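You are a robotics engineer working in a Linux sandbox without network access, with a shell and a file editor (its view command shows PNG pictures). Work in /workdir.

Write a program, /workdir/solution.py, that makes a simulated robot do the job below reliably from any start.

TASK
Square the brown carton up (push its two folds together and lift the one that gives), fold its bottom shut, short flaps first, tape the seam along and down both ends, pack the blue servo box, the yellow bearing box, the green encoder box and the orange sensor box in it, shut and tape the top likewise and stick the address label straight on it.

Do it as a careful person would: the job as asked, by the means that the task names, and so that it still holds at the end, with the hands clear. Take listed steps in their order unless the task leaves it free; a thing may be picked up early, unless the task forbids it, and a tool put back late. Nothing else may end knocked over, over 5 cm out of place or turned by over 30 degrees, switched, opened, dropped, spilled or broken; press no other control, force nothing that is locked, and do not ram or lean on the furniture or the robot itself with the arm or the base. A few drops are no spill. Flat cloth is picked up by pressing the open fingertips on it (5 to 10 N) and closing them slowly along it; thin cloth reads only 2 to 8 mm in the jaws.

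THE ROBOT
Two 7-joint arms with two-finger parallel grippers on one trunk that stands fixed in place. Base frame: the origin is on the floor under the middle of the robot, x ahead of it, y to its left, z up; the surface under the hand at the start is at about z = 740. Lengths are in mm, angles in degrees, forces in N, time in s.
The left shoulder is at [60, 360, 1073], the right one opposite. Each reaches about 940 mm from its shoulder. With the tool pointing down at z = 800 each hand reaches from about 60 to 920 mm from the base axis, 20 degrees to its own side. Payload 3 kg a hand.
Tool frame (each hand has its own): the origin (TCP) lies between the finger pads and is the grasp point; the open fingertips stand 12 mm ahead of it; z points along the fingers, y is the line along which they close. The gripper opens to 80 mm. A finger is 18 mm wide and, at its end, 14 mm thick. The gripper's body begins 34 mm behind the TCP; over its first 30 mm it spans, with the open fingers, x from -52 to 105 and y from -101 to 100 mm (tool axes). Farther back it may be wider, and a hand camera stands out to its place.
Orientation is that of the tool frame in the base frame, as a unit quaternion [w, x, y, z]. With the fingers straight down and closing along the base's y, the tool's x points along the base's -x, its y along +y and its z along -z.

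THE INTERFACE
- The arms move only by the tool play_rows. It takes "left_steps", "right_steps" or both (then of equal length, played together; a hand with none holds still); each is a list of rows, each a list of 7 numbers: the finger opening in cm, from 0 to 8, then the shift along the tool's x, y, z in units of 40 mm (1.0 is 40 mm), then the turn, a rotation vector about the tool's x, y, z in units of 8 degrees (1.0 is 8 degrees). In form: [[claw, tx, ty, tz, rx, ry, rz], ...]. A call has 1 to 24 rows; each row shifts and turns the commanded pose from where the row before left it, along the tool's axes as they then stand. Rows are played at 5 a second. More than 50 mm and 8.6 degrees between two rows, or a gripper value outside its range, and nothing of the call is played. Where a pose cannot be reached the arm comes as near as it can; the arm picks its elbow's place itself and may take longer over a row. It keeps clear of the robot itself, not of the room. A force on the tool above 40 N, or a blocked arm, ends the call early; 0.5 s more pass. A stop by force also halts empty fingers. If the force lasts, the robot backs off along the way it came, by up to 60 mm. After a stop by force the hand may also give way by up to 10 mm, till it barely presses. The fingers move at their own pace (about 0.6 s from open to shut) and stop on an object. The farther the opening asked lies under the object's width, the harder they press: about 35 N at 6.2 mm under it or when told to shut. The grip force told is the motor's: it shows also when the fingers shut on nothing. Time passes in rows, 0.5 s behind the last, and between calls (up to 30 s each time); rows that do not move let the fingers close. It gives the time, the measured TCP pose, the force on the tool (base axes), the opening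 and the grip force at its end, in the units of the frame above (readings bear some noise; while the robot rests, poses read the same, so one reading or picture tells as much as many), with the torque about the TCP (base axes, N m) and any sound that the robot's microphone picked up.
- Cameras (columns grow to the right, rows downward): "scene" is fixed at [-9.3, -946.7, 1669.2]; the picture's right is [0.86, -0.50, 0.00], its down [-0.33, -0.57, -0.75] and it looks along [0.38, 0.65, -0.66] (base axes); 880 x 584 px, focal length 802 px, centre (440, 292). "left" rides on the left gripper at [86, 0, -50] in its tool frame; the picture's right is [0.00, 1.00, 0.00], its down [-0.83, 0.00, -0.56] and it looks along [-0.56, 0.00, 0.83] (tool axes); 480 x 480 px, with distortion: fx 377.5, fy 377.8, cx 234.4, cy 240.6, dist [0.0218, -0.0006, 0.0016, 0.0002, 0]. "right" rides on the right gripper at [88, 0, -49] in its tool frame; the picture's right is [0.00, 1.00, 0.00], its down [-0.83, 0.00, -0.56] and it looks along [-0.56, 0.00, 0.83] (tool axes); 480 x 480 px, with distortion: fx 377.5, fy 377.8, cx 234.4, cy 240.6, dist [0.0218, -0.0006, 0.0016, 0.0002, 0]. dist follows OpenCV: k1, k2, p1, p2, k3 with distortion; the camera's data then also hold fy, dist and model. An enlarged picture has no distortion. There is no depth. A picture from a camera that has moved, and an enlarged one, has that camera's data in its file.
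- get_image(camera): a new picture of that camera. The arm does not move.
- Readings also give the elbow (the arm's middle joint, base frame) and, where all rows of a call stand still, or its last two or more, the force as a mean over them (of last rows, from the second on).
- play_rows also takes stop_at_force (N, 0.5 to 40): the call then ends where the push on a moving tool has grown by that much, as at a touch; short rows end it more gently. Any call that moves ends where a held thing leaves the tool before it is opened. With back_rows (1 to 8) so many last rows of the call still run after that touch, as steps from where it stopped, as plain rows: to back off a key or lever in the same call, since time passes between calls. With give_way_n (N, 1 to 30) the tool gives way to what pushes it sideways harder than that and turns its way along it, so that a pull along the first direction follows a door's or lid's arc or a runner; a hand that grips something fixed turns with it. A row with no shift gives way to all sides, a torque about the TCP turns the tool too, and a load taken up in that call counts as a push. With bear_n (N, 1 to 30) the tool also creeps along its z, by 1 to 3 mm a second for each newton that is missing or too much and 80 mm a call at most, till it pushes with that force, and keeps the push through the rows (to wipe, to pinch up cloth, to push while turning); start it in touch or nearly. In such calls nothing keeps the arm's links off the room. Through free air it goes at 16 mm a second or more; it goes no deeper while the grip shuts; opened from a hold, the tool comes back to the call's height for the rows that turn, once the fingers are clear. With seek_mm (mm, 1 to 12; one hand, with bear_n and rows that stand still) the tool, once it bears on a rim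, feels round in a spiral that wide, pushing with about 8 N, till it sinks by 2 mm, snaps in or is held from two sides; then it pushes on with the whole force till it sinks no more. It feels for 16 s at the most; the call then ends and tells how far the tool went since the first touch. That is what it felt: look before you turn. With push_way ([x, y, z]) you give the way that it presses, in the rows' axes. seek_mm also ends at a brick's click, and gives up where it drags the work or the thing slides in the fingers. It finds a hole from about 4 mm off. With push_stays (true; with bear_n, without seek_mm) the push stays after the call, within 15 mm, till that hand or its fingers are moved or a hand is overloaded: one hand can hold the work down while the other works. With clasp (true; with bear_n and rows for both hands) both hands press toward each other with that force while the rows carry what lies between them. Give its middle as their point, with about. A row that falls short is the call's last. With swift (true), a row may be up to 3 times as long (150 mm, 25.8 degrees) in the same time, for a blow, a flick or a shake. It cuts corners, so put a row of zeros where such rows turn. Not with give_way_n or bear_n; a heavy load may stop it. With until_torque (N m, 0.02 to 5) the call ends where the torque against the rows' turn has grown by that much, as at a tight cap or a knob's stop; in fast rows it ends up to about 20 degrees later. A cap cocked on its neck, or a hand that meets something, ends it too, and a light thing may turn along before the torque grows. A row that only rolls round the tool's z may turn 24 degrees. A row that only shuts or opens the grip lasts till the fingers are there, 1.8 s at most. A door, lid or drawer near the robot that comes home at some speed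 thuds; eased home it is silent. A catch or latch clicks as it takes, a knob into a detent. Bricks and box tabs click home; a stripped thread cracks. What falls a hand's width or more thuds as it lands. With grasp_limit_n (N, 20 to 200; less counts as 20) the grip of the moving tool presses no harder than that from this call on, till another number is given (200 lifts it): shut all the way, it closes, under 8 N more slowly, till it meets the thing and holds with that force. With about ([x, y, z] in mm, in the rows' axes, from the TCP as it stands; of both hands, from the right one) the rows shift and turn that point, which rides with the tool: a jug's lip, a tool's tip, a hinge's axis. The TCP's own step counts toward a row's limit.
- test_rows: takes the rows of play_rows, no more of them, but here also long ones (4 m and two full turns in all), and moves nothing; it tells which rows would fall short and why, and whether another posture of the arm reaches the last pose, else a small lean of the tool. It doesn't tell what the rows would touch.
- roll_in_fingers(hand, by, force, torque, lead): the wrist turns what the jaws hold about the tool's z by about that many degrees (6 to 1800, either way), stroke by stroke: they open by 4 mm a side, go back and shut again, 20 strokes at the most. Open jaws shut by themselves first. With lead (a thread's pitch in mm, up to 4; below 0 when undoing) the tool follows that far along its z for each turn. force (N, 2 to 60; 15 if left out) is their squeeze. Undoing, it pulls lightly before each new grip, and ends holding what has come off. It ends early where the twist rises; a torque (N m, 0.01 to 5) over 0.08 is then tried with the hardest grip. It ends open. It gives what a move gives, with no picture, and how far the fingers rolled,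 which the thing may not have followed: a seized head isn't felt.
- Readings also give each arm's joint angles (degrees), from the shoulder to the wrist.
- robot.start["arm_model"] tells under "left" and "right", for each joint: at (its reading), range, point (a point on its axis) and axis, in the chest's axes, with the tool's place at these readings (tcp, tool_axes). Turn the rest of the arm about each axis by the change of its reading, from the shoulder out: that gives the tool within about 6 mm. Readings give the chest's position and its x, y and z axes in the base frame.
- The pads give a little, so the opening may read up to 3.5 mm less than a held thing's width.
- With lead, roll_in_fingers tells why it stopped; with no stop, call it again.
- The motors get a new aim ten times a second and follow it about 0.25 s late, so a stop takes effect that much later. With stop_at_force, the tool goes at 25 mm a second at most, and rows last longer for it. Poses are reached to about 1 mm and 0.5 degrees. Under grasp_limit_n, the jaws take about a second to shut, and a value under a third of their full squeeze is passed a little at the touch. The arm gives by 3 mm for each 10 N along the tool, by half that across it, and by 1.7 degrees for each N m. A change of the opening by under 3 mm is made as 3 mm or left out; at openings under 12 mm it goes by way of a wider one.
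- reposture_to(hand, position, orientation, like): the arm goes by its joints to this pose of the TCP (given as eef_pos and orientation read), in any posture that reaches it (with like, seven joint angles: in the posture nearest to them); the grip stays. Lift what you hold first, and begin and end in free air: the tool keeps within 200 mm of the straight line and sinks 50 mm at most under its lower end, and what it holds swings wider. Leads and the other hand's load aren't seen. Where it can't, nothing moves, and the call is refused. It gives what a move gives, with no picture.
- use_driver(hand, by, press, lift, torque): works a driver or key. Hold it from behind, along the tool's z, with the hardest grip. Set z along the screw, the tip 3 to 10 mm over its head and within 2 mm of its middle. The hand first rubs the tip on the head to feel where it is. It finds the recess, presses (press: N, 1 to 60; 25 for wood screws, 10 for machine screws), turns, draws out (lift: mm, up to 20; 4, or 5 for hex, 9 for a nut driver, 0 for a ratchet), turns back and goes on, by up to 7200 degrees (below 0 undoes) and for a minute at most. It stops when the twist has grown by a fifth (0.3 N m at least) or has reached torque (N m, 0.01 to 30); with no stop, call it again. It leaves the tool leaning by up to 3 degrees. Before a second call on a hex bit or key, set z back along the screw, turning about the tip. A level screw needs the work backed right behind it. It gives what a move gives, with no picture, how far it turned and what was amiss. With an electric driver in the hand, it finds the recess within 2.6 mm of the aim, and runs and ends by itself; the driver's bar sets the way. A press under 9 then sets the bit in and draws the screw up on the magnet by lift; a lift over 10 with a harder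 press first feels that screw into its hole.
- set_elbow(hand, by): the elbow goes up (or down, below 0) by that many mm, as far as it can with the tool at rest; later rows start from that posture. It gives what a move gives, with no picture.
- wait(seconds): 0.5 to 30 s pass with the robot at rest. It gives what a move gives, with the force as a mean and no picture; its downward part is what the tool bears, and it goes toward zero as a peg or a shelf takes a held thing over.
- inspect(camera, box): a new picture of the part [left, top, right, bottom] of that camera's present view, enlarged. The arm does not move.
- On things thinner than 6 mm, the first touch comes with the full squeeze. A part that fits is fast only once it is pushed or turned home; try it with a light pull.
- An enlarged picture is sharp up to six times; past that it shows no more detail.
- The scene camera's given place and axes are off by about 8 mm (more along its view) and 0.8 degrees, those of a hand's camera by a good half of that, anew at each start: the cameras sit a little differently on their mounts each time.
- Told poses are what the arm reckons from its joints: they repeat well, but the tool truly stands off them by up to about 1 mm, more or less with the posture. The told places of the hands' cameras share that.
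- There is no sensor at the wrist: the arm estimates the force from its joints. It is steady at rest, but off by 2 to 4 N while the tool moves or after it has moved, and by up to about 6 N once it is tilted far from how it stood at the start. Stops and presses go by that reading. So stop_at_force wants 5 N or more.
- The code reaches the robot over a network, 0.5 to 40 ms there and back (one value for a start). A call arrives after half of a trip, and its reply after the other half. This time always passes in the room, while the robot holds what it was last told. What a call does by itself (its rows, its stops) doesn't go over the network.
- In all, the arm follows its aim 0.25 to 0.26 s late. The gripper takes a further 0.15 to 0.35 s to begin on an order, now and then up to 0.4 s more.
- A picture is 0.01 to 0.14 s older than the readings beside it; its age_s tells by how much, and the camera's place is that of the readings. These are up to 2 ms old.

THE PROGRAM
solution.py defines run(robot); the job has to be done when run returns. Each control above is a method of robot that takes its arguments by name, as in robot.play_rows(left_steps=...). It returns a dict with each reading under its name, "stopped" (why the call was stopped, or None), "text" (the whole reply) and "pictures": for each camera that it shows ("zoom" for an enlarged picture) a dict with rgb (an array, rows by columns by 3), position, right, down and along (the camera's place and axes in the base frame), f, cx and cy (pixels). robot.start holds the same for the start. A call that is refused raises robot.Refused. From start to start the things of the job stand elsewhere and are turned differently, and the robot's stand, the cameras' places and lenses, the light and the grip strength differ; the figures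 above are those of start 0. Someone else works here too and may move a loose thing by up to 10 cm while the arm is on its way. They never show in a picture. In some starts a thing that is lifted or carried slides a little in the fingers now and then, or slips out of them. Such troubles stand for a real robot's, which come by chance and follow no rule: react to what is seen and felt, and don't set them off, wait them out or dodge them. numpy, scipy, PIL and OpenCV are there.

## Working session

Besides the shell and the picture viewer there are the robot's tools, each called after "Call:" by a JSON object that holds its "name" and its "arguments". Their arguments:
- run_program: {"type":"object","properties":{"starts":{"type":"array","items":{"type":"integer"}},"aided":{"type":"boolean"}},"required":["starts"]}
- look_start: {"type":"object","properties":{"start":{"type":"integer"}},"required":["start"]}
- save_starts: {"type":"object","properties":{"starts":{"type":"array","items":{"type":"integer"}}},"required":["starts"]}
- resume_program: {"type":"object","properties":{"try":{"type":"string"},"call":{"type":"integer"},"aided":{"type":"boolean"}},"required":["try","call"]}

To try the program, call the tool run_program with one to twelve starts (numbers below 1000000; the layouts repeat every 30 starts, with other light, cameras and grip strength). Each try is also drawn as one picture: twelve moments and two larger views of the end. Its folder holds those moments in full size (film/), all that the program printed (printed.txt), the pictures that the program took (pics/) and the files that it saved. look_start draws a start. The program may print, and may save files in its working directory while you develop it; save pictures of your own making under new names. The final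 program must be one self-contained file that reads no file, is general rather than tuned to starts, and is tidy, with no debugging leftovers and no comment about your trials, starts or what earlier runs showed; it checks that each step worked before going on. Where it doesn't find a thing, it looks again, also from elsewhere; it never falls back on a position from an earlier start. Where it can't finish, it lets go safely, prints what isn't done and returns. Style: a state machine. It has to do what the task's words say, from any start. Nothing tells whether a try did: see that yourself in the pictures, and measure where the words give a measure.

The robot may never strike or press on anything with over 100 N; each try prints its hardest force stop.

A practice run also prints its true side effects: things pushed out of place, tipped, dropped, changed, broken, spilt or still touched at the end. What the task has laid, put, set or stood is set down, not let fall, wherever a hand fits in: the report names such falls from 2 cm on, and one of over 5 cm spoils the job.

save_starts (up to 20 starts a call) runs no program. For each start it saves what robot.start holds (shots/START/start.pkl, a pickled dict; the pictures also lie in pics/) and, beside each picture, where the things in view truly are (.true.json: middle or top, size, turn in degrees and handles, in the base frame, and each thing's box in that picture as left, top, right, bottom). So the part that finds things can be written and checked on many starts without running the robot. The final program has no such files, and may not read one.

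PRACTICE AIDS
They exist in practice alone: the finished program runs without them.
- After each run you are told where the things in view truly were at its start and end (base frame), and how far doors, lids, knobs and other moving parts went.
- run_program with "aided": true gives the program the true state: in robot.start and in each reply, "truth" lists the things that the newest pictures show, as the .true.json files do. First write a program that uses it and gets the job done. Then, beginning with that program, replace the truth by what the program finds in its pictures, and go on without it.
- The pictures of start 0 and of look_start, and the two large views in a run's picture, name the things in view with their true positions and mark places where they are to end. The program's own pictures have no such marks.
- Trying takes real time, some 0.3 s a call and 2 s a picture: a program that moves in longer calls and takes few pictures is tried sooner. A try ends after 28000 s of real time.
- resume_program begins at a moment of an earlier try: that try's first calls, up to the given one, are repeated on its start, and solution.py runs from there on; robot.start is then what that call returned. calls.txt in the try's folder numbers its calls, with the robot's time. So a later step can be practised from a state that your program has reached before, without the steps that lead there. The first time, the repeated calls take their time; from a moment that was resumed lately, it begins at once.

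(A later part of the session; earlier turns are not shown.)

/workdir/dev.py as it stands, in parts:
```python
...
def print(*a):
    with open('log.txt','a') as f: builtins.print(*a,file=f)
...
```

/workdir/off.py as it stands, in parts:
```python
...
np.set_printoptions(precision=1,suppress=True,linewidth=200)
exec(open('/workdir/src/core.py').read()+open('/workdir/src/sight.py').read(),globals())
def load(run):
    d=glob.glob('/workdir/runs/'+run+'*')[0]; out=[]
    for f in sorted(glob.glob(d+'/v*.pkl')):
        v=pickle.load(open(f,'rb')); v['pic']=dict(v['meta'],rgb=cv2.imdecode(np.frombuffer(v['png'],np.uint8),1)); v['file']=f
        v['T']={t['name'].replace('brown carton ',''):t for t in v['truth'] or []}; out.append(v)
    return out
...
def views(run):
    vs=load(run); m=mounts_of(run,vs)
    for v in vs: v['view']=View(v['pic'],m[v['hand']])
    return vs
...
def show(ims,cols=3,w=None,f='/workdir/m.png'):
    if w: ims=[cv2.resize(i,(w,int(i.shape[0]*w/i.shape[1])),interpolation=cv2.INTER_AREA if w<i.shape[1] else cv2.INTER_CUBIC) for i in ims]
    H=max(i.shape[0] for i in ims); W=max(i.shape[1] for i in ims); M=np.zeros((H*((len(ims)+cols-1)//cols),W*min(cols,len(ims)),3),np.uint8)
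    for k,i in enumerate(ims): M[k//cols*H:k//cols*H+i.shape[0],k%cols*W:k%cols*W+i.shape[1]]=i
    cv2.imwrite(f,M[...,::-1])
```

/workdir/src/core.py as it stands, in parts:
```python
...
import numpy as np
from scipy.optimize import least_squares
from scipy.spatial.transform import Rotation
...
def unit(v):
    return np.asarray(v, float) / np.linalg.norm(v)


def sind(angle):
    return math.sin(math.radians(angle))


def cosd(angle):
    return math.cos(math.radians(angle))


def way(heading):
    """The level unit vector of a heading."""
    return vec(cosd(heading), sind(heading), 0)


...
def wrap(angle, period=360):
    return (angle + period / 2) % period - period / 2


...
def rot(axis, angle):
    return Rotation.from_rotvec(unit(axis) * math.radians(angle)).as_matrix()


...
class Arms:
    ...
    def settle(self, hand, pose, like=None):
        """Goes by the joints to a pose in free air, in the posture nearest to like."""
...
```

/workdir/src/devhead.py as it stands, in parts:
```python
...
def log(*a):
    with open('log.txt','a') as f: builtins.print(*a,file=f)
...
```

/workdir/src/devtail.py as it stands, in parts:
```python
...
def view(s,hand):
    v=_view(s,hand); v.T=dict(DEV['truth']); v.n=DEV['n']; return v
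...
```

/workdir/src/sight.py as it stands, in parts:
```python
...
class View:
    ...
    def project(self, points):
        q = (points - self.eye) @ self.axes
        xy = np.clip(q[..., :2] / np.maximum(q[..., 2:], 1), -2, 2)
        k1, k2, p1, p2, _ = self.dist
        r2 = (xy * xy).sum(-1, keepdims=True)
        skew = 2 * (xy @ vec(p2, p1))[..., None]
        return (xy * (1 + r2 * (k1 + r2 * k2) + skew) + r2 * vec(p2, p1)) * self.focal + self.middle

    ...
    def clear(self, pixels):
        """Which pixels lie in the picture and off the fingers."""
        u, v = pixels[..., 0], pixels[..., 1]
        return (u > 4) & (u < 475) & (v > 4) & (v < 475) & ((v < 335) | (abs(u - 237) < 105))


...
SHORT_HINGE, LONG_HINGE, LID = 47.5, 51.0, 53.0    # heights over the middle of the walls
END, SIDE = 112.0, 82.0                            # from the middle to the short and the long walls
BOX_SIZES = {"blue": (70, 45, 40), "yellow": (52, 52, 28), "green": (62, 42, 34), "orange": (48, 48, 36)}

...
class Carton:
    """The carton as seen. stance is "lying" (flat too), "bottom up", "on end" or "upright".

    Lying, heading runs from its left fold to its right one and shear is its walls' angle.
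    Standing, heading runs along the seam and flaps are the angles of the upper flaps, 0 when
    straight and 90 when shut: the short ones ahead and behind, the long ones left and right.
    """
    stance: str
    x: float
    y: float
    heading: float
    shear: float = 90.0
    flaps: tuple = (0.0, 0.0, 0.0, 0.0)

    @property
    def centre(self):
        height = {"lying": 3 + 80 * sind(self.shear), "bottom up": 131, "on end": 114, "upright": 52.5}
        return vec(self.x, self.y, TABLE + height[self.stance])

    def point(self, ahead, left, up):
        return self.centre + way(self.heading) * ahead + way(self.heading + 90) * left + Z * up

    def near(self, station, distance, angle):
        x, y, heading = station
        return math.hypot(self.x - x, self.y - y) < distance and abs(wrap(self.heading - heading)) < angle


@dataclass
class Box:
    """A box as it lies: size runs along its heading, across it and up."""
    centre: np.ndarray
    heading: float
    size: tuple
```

View /workdir/m.png

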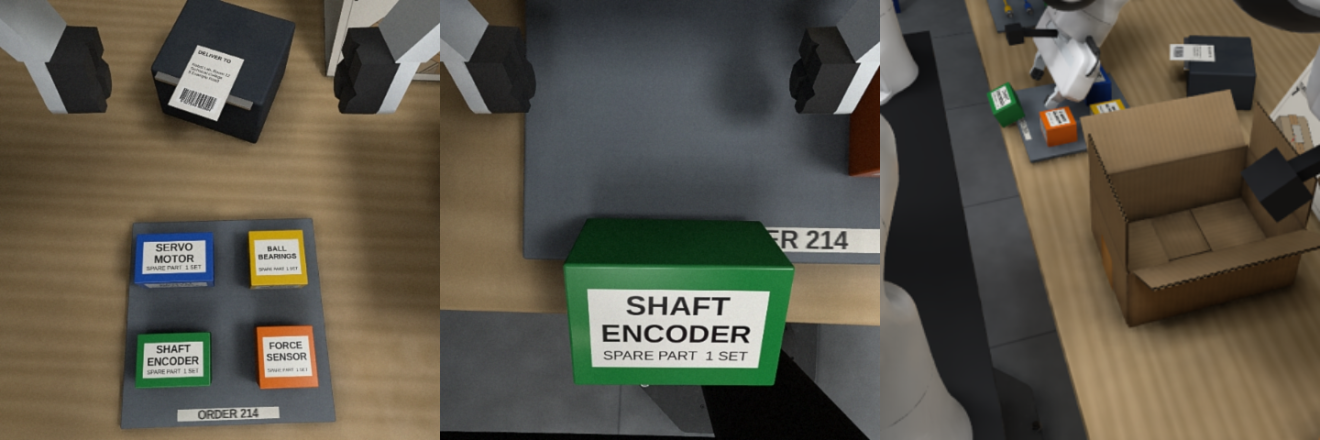

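```bash
cd /workdir
cat >> src/sight.py <<'E'


# ---------------------------------------------------------------- fitting outlines

class Outlines:
    """For each pixel of a view and each of 12 directions, how far off the nearest edge of that direction is."""

    def __init__(self, view):
        self.view = view
        light = cv2.GaussianBlur(np.log(view.rgb.astype(np.float32) + 12), (0, 0), 0.9)
        tint = light - light.mean(2, keepdims=True)
        layers = np.dstack([light.mean(2), 1.5 * cv2.GaussianBlur(tint, (0, 0), 0.8)])
        dx, dy = (cv2.Sobel(layers, cv2.CV_32F, *order) / 8 for order in ((1, 0), (0, 1)))
        across = np.arctan2(2 * (dx * dy).sum(2), (dx * dx - dy * dy).sum(2)) / 2
        strength = np.sqrt((dx * dx + dy * dy).sum(2))
        slopes = [np.clip(strength * f(across) * 20000, -2e4, 2e4).astype(np.int16) for f in (np.cos, np.sin)]
        edges = cv2.Canny(*slopes, 300, 560, L2gradient=True) > 0
        self.distance = np.array([cv2.distanceTransform(
            (~edges | (abs(wrap(np.degrees(across) + 90 - 15 * k, 180)) > 17)).astype(np.uint8), cv2.DIST_L2, 5)
            for k in range(12)])

    def support(self, points, tangents, blur):
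        """From 0 to 1, how well the picture shows edges at these points. Points out of sight get 0.3."""
        pixels = self.view.project(points)
        run = self.view.project(points + tangents) - pixels
        k = np.rint(np.degrees(np.arctan2(run[..., 1], run[..., 0])) / 15).astype(int) % 12
        u, v = np.moveaxis(np.clip(pixels, 0, 478), -1, 0)
        i, j = v.astype(int), u.astype(int)
        upper, lower = (self.distance[k, row, j] * (j + 1 - u) + self.distance[k, row, j + 1] * (u - j) for row in (i, i + 1))
        distance = upper * (i + 1 - v) + lower * (v - i)
        return np.where(self.view.clear(pixels), 1 / (1 + (distance / blur) ** 2), 0.3)


def seen_edges(shape, eye, spacing):
    """Points on those edges of a shape that none of its panels hides from the eye, and their directions.

    shape: the panels, each as a corner and two sides, and the edges, each as its two ends.
    """
    panels, edges = (np.array(part) for part in shape)
    points, tangents = [], []
    for a, b in edges:
        count = max(1, round(np.linalg.norm(b - a) / spacing))
        points.append(a + (b - a) * (np.arange(count)[:, None] + 0.5) / count)
        tangents.append(np.tile(unit(b - a), (count, 1)))
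    points, tangents = np.concatenate(points), np.concatenate(tangents)
    into = np.linalg.inv(np.stack([panels[:, 1], panels[:, 2], np.cross(panels[:, 1], panels[:, 2])], axis=2))
    start = np.einsum("pij,npj->npi", into, points[:, None] - panels[:, 0])
    rays = (eye - points) / np.linalg.norm(eye - points, axis=1, keepdims=True)
    rays = np.einsum("pij,nj->npi", into, rays)
    reach = -start[..., 2] / (rays[..., 2] + 1e-15)
    hit = start[..., :2] + rays[..., :2] * reach[..., None]
    hidden = ((reach > 1) & (abs(hit - 0.5) < 0.5).all(2)).any(1)
    return points[~hidden], tangents[~hidden]


def evidence(outlines, shape, blur=1.5):
    """How much speaks for a shape, in mm of edge, and the share of its edges that show."""
    support = np.concatenate([each.support(*seen_edges(shape, each.view.eye, 4), blur) for each in outlines])
    return 4 * (support - 0.3).sum(), support.mean()


def best_moves(outlines, shape, middle, step, reach, swing, count=1):
    """Tries a shape at a grid of level shifts and of turns about its middle. Gives the best, as (x, y, turn)."""
    size = np.linalg.norm(np.array(shape[1]) - middle, axis=2).max()
    shifts = np.arange(-(reach // step), reach // step + 1) * step
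    turns = np.linspace(-swing, swing, 2 * math.ceil(math.radians(swing) * size * 0.6 / step) + 1)
    grid = np.stack(np.meshgrid(shifts, shifts, [0], indexing="ij"), axis=-1)
    score = np.zeros((len(turns), len(shifts), len(shifts)))
    for each in outlines:
        points, tangents = seen_edges(shape, each.view.eye, min(4 + 2.5 * step, size / 5))
        blur = max(1.5, 0.7 * step * each.view.focal[0] / np.linalg.norm(middle - each.view.eye))
        for i, turn in enumerate(turns):
            r = rot(Z, turn)
            score[i] += each.support(middle + (points - middle) @ r.T + grid, tangents @ r.T, blur).sum(-1)
    peaks = np.argwhere(score == maximum_filter(score, 3))
    peaks = sorted(peaks, key=lambda at: -score[tuple(at)])[:count]
    return [(shifts[j], shifts[k], turns[i]) for i, j, k in peaks]


def fitted(outlines, thing, steps):
    """The thing, moved by ever finer steps till its edges lie best on those of the pictures."""
    for step in steps:
        swing = math.degrees(4 * step / np.linalg.norm(np.array(thing.shape()[1]) - thing.centre, axis=2).max())
        thing = thing.moved(*best_moves(outlines, thing.shape(), thing.centre, step, 3 * step, swing)[0])
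    return thing


def find_carton(views, guesses):
    """The carton that explains the pictures best. The first guess is tried where it stands; failing that,
    all are searched for."""
    outlines = [Outlines(view) for view in views]

    def worth(carton):
        return evidence(outlines, carton.shape())[0]

    def refined(carton):
        expected = carton.flaps
        for steps in ((3, 1.5), (1, 0.4)):
            carton = fitted(outlines, carton, steps)
            if carton.stance == "lying" and carton.shear > 3:
                carton = max((replace(carton, shear=max(2, carton.shear + d)) for d in range(-8, 9)), key=worth)
            elif carton.stance in ("bottom up", "upright"):
                for i in (2, 3, 0, 1):
                    angles = range(-70, 91, 2) if steps[0] > 1 else np.arange(-3, 4) + min(carton.flaps[i], 87)
                    carton = max((carton.with_flap(i, angle) for angle in angles),
                                 key=lambda c: worth(c) - min(abs(c.flaps[i] - expected[i]), 25))
        return carton

    found = [refined(guesses[0])]
    if evidence(outlines, found[0].shape())[1] < SURE:
        rough = [fitted(outlines, guess.moved(*move), (3, 1.5)) for guess in guesses
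                 for move in best_moves(outlines, guess.shape(), guess.centre, 8, 128, 36, count=3)]
        found += map(refined, sorted(rough, key=worth)[-3:])
    best = max(found, key=worth)
    return best if evidence(outlines, best.shape())[1] > LIKELY else None
E
python3 - <<'E'
p='/workdir/src/sight.py'; s=open(p).read()
s=s.replace('''        return math.hypot(self.x - x, self.y - y) < distance and abs(wrap(self.heading - heading)) < angle
''','''        return math.hypot(self.x - x, self.y - y) < distance and abs(wrap(self.heading - heading)) < angle

    def moved(self, x, y, turn):
        return replace(self, x=self.x + x, y=self.y + y, heading=self.heading + turn)

    def with_flap(self, which, angle):
        return replace(self, flaps=(*self.flaps[:which], angle, *self.flaps[which + 1:]))

    def shape(self):
        """The outer faces of the walls and flaps, and their edges."""
        ahead, left = way(self.heading), way(self.heading + 90)
        length, width, tube, lower = {
            "lying": (ahead, ahead * cosd(self.shear) + Z * sind(self.shear), left, 0),
            "on end": (Z, left, ahead, 90),
            "bottom up": (ahead, left, Z, 0),
            "upright": (ahead, left, Z, 90)}[self.stance]
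        panels, edges = [], []
        for i, upper in enumerate(self.flaps):
            along, half, toward, hinge = (width, 80, length, SHORT_HINGE) if i < 2 else (length, 110, width, LONG_HINGE)
            toward = toward * (1, -1)[i % 2]
            out = unit(toward - along * (toward @ along))
            middle = self.centre + toward * (190 - half) + out * 2
            span = along * (half + 3.5 * sind(self.shear))
            corner = middle + out * 1.5 - span - tube * hinge
            panels.append((corner, 2 * span, 2 * hinge * tube))
            if i >= 2:
                edges += [(p, p + 2 * hinge * tube) for p in (corner, corner + 2 * span)]
            for end, angle in ((tube, upper), (-tube, lower)):
                flap = (end * cosd(angle) - out * sind(angle)) * 80.5
                root = middle + end * hinge + (out * cosd(angle) + end * sind(angle)) * 1.5
                a, b = root - along * (half - 1), root + along * (half - 1)
                panels.append((a, b - a, flap))
                edges += [(a, a + flap), (b, b + flap), (a + flap, b + flap)] + [(a, b)] * int(abs(angle) > 25)
        return panels, edges
''')
s=s.replace("BOX_SIZES =","SURE, LIKELY = 0.5, 0.36                           # shares of a shape's edges that show in the pictures\nBOX_SIZES =")
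open(p,'w').write(s)
p='/workdir/src/core.py'; s=open(p).read()
s=s.replace("from scipy.optimize","from scipy.ndimage import maximum_filter\nfrom scipy.optimize")
open(p,'w').write(s)
E
cat >> off.py <<'E'
def cases(pat):
    for d in sorted(glob.glob('/workdir/runs/'+pat+'*')):
        name=os.path.basename(d); cs=sorted(glob.glob(d+'/c[0-9]*.pkl'))
        if not cs: continue
        vs={int(v['file'][-7:-4]):v for v in views(name)}
        for f in cs:
            c=pickle.load(open(f,'rb'))
            yield name+'/'+f[-7:-4],[vs[i]['view'] for i in c['views']],[Carton(**g) for g in c['guesses']],c['truth'] and Carton(**c['truth'])
def fmt(c): return c and '%s %.1f %.1f h%.1f s%.0f %s'%(c.stance,c.x,c.y,c.heading,c.shear,np.round(c.flaps).astype(int).tolist())
def draw(view,shape,edges=True,zoom=1):
    O=Outlines(view); im=view.rgb.copy()
    if edges: im[O.distance.min(0)==0]=(255,255,255)
    im=cv2.resize(im,None,fx=zoom,fy=zoom,interpolation=cv2.INTER_NEAREST if edges else cv2.INTER_CUBIC)
    P,T=seen_edges(shape,view.eye,6); S=O.support(P,T,1.5)
    for (u,v),s in zip((view.project(P)+.5)*zoom-.5,S): cv2.circle(im,(int(round(u)),int(round(v))),1,(0,255,0) if s>.4 else (255,0,0),-1)
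    return np.ascontiguousarray(np.rot90(im,2))
E
sed -i "s|d=glob.glob('/workdir/runs/'+run+'\*')\[0\]|d=sorted(glob.glob('/workdir/runs/'+run+'*'))[0]|" off.py
cat > t3.py <<'E'
from off import *
ims=[]
for i,(n,V,G,T) in enumerate(cases('057_start6')):
    print(n,fmt(T),np.round(evidence([Outlines(v) for v in V],T.shape()),2).tolist())
    if i in(0,3,5,7,9,11): ims.append(draw(V[i//2%2],T.shape()))
show(ims,3)
E
python3 t3.py
```

```text
057_start6/010 lying 378.9 -257.4 h-99.4 s2 [0, 0, 0, 0] [1444.57, 0.66]
057_start6/012 lying 435.7 -213.0 h-93.2 s2 [0, 0, 0, 0] [1390.35, 0.65]
057_start6/014 lying 435.7 -213.0 h-93.2 s2 [0, 0, 0, 0] [1401.11, 0.65]
057_start6/016 lying 432.7 -264.8 h-93.4 s92 [0, 0, 0, 0] [1201.29, 0.65]
057_start6/018 bottom up 440.5 -212.0 h89.7 s90 [0, 0, 0, 0] [1608.78, 0.58]
057_start6/020 bottom up 440.0 -211.0 h90.0 s90 [84, 84, 0, 0] [1352.99, 0.54]
057_start6/022 bottom up 457.0 -178.5 h32.1 s90 [84, 84, 0, 0] [1310.1, 0.62]
057_start6/024 bottom up 457.0 -178.5 h32.1 s90 [88, 88, 51, 51] [1545.97, 0.62]
057_start6/031 bottom up 457.5 -179.5 h32.2 s90 [90, 90, 90, 90] [810.63, 0.48]
057_start6/033 on end 430.0 -205.0 h0.0 s90 [0, 0, 0, 0] [1468.55, 0.66]
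057_start6/035 upright 440.5 -204.5 h-0.3 s90 [0, 0, 0, 1] [1012.48, 0.56]
057_start6/037 upright 440.0 -204.0 h0.0 s90 [0, 0, -53, -53] [1618.73, 0.61]
057_start6/051 upright 440.0 -204.5 h-0.3 s90 [0, 0, -53, -53] [1362.79, 0.56]
057_start6/053 upright 457.5 -177.0 h31.3 s90 [0, 0, -53, -52] [1465.0, 0.57]
057_start6/055 upright 452.5 -180.5 h31.5 s90 [90, 0, -53, -52] [1409.93, 0.58]
057_start6/057 upright 458.5 -176.5 h31.1 s90 [90, 88, -53, -52] [1519.46, 0.62]
057_start6/059 upright 458.5 -176.5 h31.1 s90 [90, 88, 50, 50] [806.18, 0.51]
057_start6/066 upright 458.5 -177.0 h31.3 s90 [90, 90, 90, 90] [392.87, 0.41]
```

View /workdir/m.png

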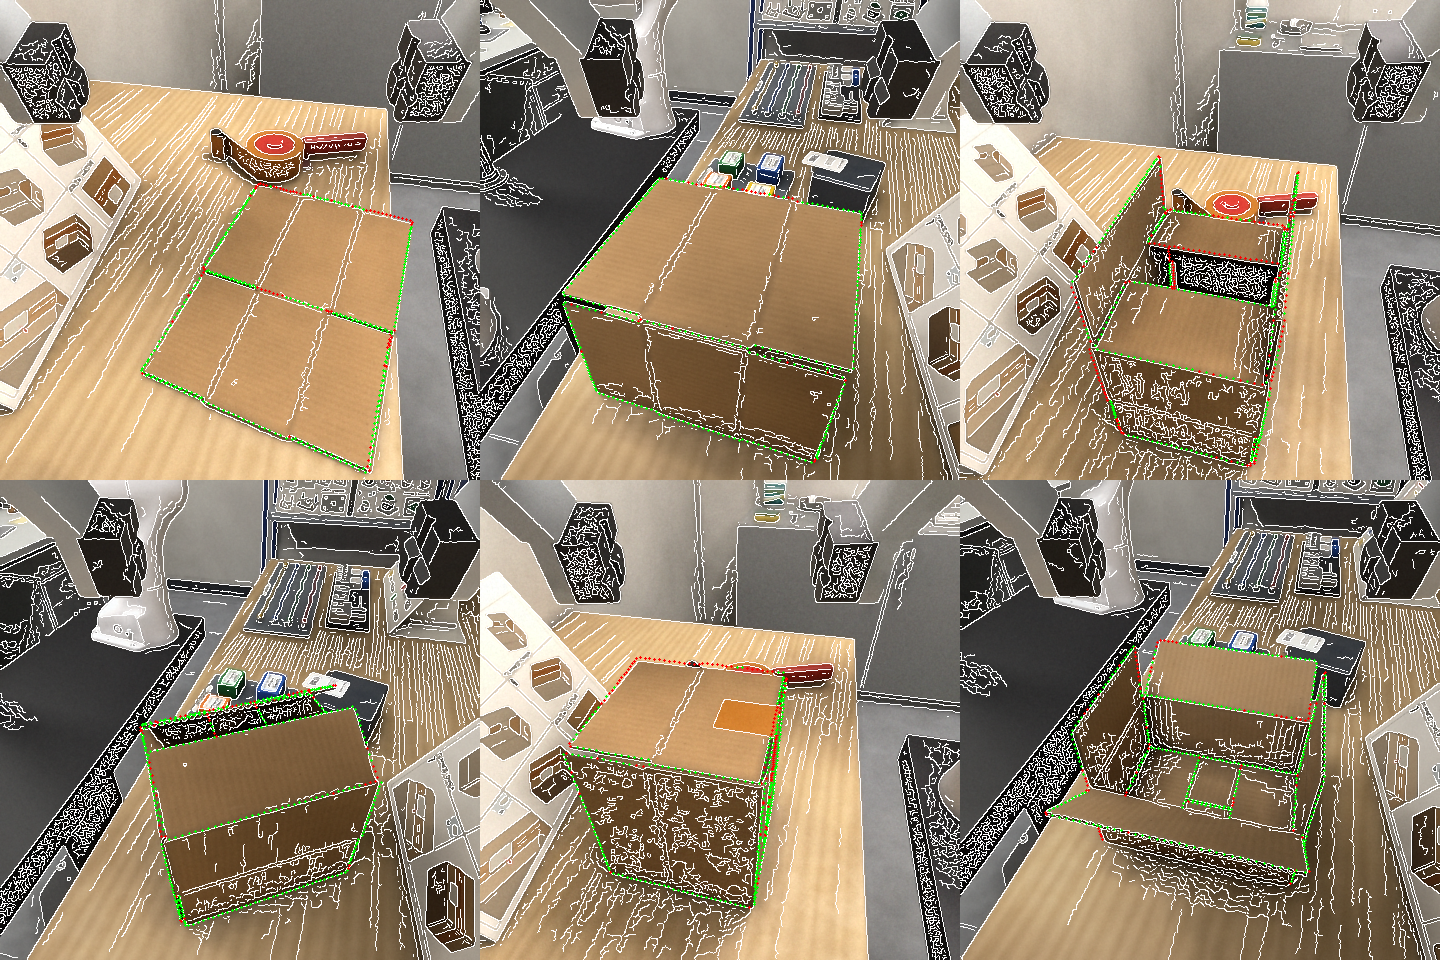

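```bash
cd /workdir && ls && wc -l src/*.py *.py
```

```text
__pycache__
base0.py
cal
cam.py
dev.py
dry.py
dry_extra.py
dryrun.py
exp.py
f.png
k1.py
k2.py
k3.py
k4.py
kin.py
last.sh
lc.sh
lg.sh
lm.sh
ls.sh
m.png
m0.png
m1.png
m2.png
m3.png
mk.sh
mont.py
off.py
old
pics
rs.py
runs
shots
solution.py
src
st.py
start0
t1.py
t2.py
t3.py
tab.py
tab.txt
tab2.py
tab3.py
   216 src/core.py
    50 src/devhead.py
    74 src/devtail.py
    15 src/exp.py
   511 src/job.py
   275 src/sight.py
    50 base0.py
    34 cam.py
   102 dev.py
    64 dry.py
     3 dry_extra.py
    69 dryrun.py
    15 exp.py
     9 k1.py
    14 k2.py
    16 k3.py
    31 k4.py
    56 kin.py
    14 mont.py
    56 off.py
     9 rs.py
   976 solution.py
   235 st.py
    11 t1.py
    24 t2.py
     6 t3.py
     9 tab.py
    14 tab2.py
    18 tab3.py
  2976 total
```

```bash
cd /workdir && cat src/core.py
```

```text
"""Squares up a carton, tapes its bottom, packs four boxes, tapes its top and labels it.

Lengths are in mm and angles in degrees, in the robot's base frame. A pose is a pair of a
position and a rotation matrix; a waypoint is a pose, with an opening of the jaws or without.
"""
import math
from dataclasses import dataclass, replace

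import cv2
import numpy as np
from scipy.ndimage import maximum_filter
from scipy.optimize import least_squares
from scipy.spatial.transform import Rotation

HANDS = ("left", "right")
X, Y, Z = np.eye(3)
TABLE = 740.0


class Trouble(Exception):
    """A step did not go as it should."""


class Slipped(Trouble):
    """A thing has left the fingers."""


# ---------------------------------------------------------------- geometry

def vec(*parts):
    return np.array(parts, float)


def unit(v):
    return np.asarray(v, float) / np.linalg.norm(v)


def sind(angle):
    return math.sin(math.radians(angle))


def cosd(angle):
    return math.cos(math.radians(angle))


def way(heading):
    """The level unit vector of a heading."""
    return vec(cosd(heading), sind(heading), 0)


def heading_of(v):
    return math.degrees(math.atan2(v[1], v[0]))


def wrap(angle, period=360):
    return (angle + period / 2) % period - period / 2


def at_height(p, z):
    return vec(p[0], p[1], z)


def rot(axis, angle):
    return Rotation.from_rotvec(unit(axis) * math.radians(angle)).as_matrix()


def turn_between(a, b):
    """The rotation vector from orientation a to b, in the axes of a."""
    return np.degrees(Rotation.from_matrix(a.T @ b).as_rotvec())


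def frame(z, x):
    """The orientation with this z axis whose x axis lies nearest to x."""
    z = unit(z)
    x = unit(x - z * (x @ z))
    return np.column_stack([x, np.cross(z, x), z])


def down(yaw):
    """Fingers straight down, the camera looking out toward this heading."""
    return frame(-Z, -way(yaw))


def tilted(side, tilt):
    """Fingers down, the camera on this side, the fingers swung toward that side by tilt."""
    return frame(side * sind(tilt) - Z * cosd(tilt), side)


def placed(point, orientation, tool_point):
    """The pose that brings a point of the tool onto a point of the room."""
    return point - orientation @ tool_point, orientation


TIP = vec(0, 0, 12)
TIP_CAMERA_EDGE = vec(9, 0, 12)
TIP_FAR_EDGE = vec(-9, 0, 12)
CAMERA_SEAT = vec(87, 0, -50)
CAMERA_AXES = np.column_stack([[0, 1, 0], unit([-0.83, 0, -0.56]), unit([-0.56, 0, 0.83])])


def looking(eye, target, yaw=None):
    """The pose whose camera is at eye and sees the target clear of the fingers."""
    along = unit(target - eye)
    ahead = along * vec(1, 1, 0) if yaw is None else way(yaw)
    lower = unit(ahead - along * (ahead @ along))
    camera = np.column_stack([np.cross(lower, along), lower, along]) @ rot(X, -9)
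    return placed(eye, camera @ CAMERA_AXES.T, CAMERA_SEAT)


# ---------------------------------------------------------------- arms

class Arms:
    """Moves the hands by poses, and raises Trouble where a move doesn't come off."""

    HOME = {"left": [12, -7, 5, 135, 1, 51, 16], "right": [1, -7, 3, 129, 0, 58, 4]}

    def __init__(self, robot):
        self.robot = robot
        self.reply = robot.start
        self.aim = {hand: self.pose(hand) for hand in HANDS}
        self.jaws = {hand: min(80, self.opening(hand)) for hand in HANDS}
        self.heard = ""

    def pose(self, hand):
        w, x, y, z = self.reply[hand + "_orientation"]
        return vec(*self.reply[hand + "_eef_pos"]), Rotation.from_quat([x, y, z, w]).as_matrix()

    def force(self, hand):
        return vec(*self.reply[hand + "_wrist_force"])

    def torque(self, hand):
        return vec(*self.reply[hand + "_wrist_torque"])

    def opening(self, hand):
        return float(self.reply[hand + "_opening"])

    def rows(self, paths, step, turn):
        """Cuts the hands' waypoints into rows that keep pace with each other."""
        rows = {hand: [] for hand in paths}
        for waypoints in zip(*paths.values()):
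            legs = {}
            for hand, (p, r, *jaws) in zip(paths, waypoints):
                p0, r0 = self.aim[hand]
                legs[hand] = (p - p0, turn_between(r0, r), r0)
                self.aim[hand] = (p, r)
                self.jaws[hand] = min(80, jaws[0]) if jaws else self.jaws[hand]
            count = math.ceil(max(max(np.linalg.norm(shift) / step, np.linalg.norm(swing) / turn, 0.1)
                                  for shift, swing, _ in legs.values()) - 1e-6)
            for hand, (shift, swing, r) in legs.items():
                each = Rotation.from_rotvec(np.radians(swing) / count).as_matrix()
                for _ in range(count):
                    rows[hand].append([self.jaws[hand] / 10, *(r.T @ shift / count / 40), *(swing / count / 8)])
                    r = r @ each
        return rows

    def play(self, paths, step=45, turn=8, rest=0, **options):
        """Moves the hands through their waypoints. Tells whether stop_at_force met something."""
        rows = self.rows(paths, step, turn)
        for hand in paths:
            rows[hand] += [[self.jaws[hand] / 10, 0, 0, 0, 0, 0, 0]] * rest
        for first in range(0, len(rows[hand]), 24):
            steps = {h + "_steps": np.array(rows[h][first:first + 24], float).tolist() for h in paths}
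            self.reply = self.robot.play_rows(**steps, **options)
            self.heard += str(self.reply.get("heard", ""))
            short = [f"{key}: {text}" for key, text in self.reply.items() if "out of reach" in key]
            stopped = self.reply["stopped"]
            if stopped or short:
                for h in paths:
                    self.aim[h] = self.pose(h)
                if short:
                    raise Trouble(short[0])
                if "stop_at_force" in options and "force" in stopped:
                    return True
                raise Trouble(stopped)
        return False

    def go(self, hand, *waypoints, **options):
        return self.play({hand: waypoints}, **options)

    def both(self, waypoint_of, stations, **options):
        """Moves both hands through waypoint_of(hand, *station) for each station."""
        return self.play({h: [waypoint_of(h, *s) for s in stations] for h in HANDS}, **options)

    def shift(self, hand, by, **options):
        p, r = self.aim[hand]
        return self.go(hand, (p + by, r), **options)

    def trim(self):
        """Counts on from where the hands really stand. For free air, before a move that has to be exact."""
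        for hand in HANDS:
            self.aim[hand] = (self.pose(hand)[0], self.aim[hand][1])

    def grip(self, hand, opening, limit=200):
        self.jaws[hand] = min(80, opening)
        row = [self.jaws[hand] / 10, 0, 0, 0, 0, 0, 0]
        self.reply = self.robot.play_rows(**{hand + "_steps": [row]}, grasp_limit_n=limit)
        return self.opening(hand)

    def wait(self, seconds):
        self.reply = self.robot.wait(seconds=seconds)

    def settle(self, hand, pose, like=None):
        """Goes by the joints to a pose in free air, in the posture nearest to like."""
        x, y, z, w = Rotation.from_matrix(pose[1]).as_quat().tolist()
        try:
            self.reply = self.robot.reposture_to(hand=hand, position=pose[0].tolist(), orientation=[w, x, y, z],
                                                 like=[float(q) for q in like or self.HOME[hand]])
        except self.robot.Refused as refusal:
            raise Trouble(str(refusal)) from None
        self.aim[hand] = self.pose(hand) if self.reply["stopped"] else pose[:2]
        if self.reply["stopped"]:
            raise Trouble(self.reply["stopped"])

    def picture(self, hand):
        return self.robot.get_image(camera=hand)["pictures"][hand]
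```

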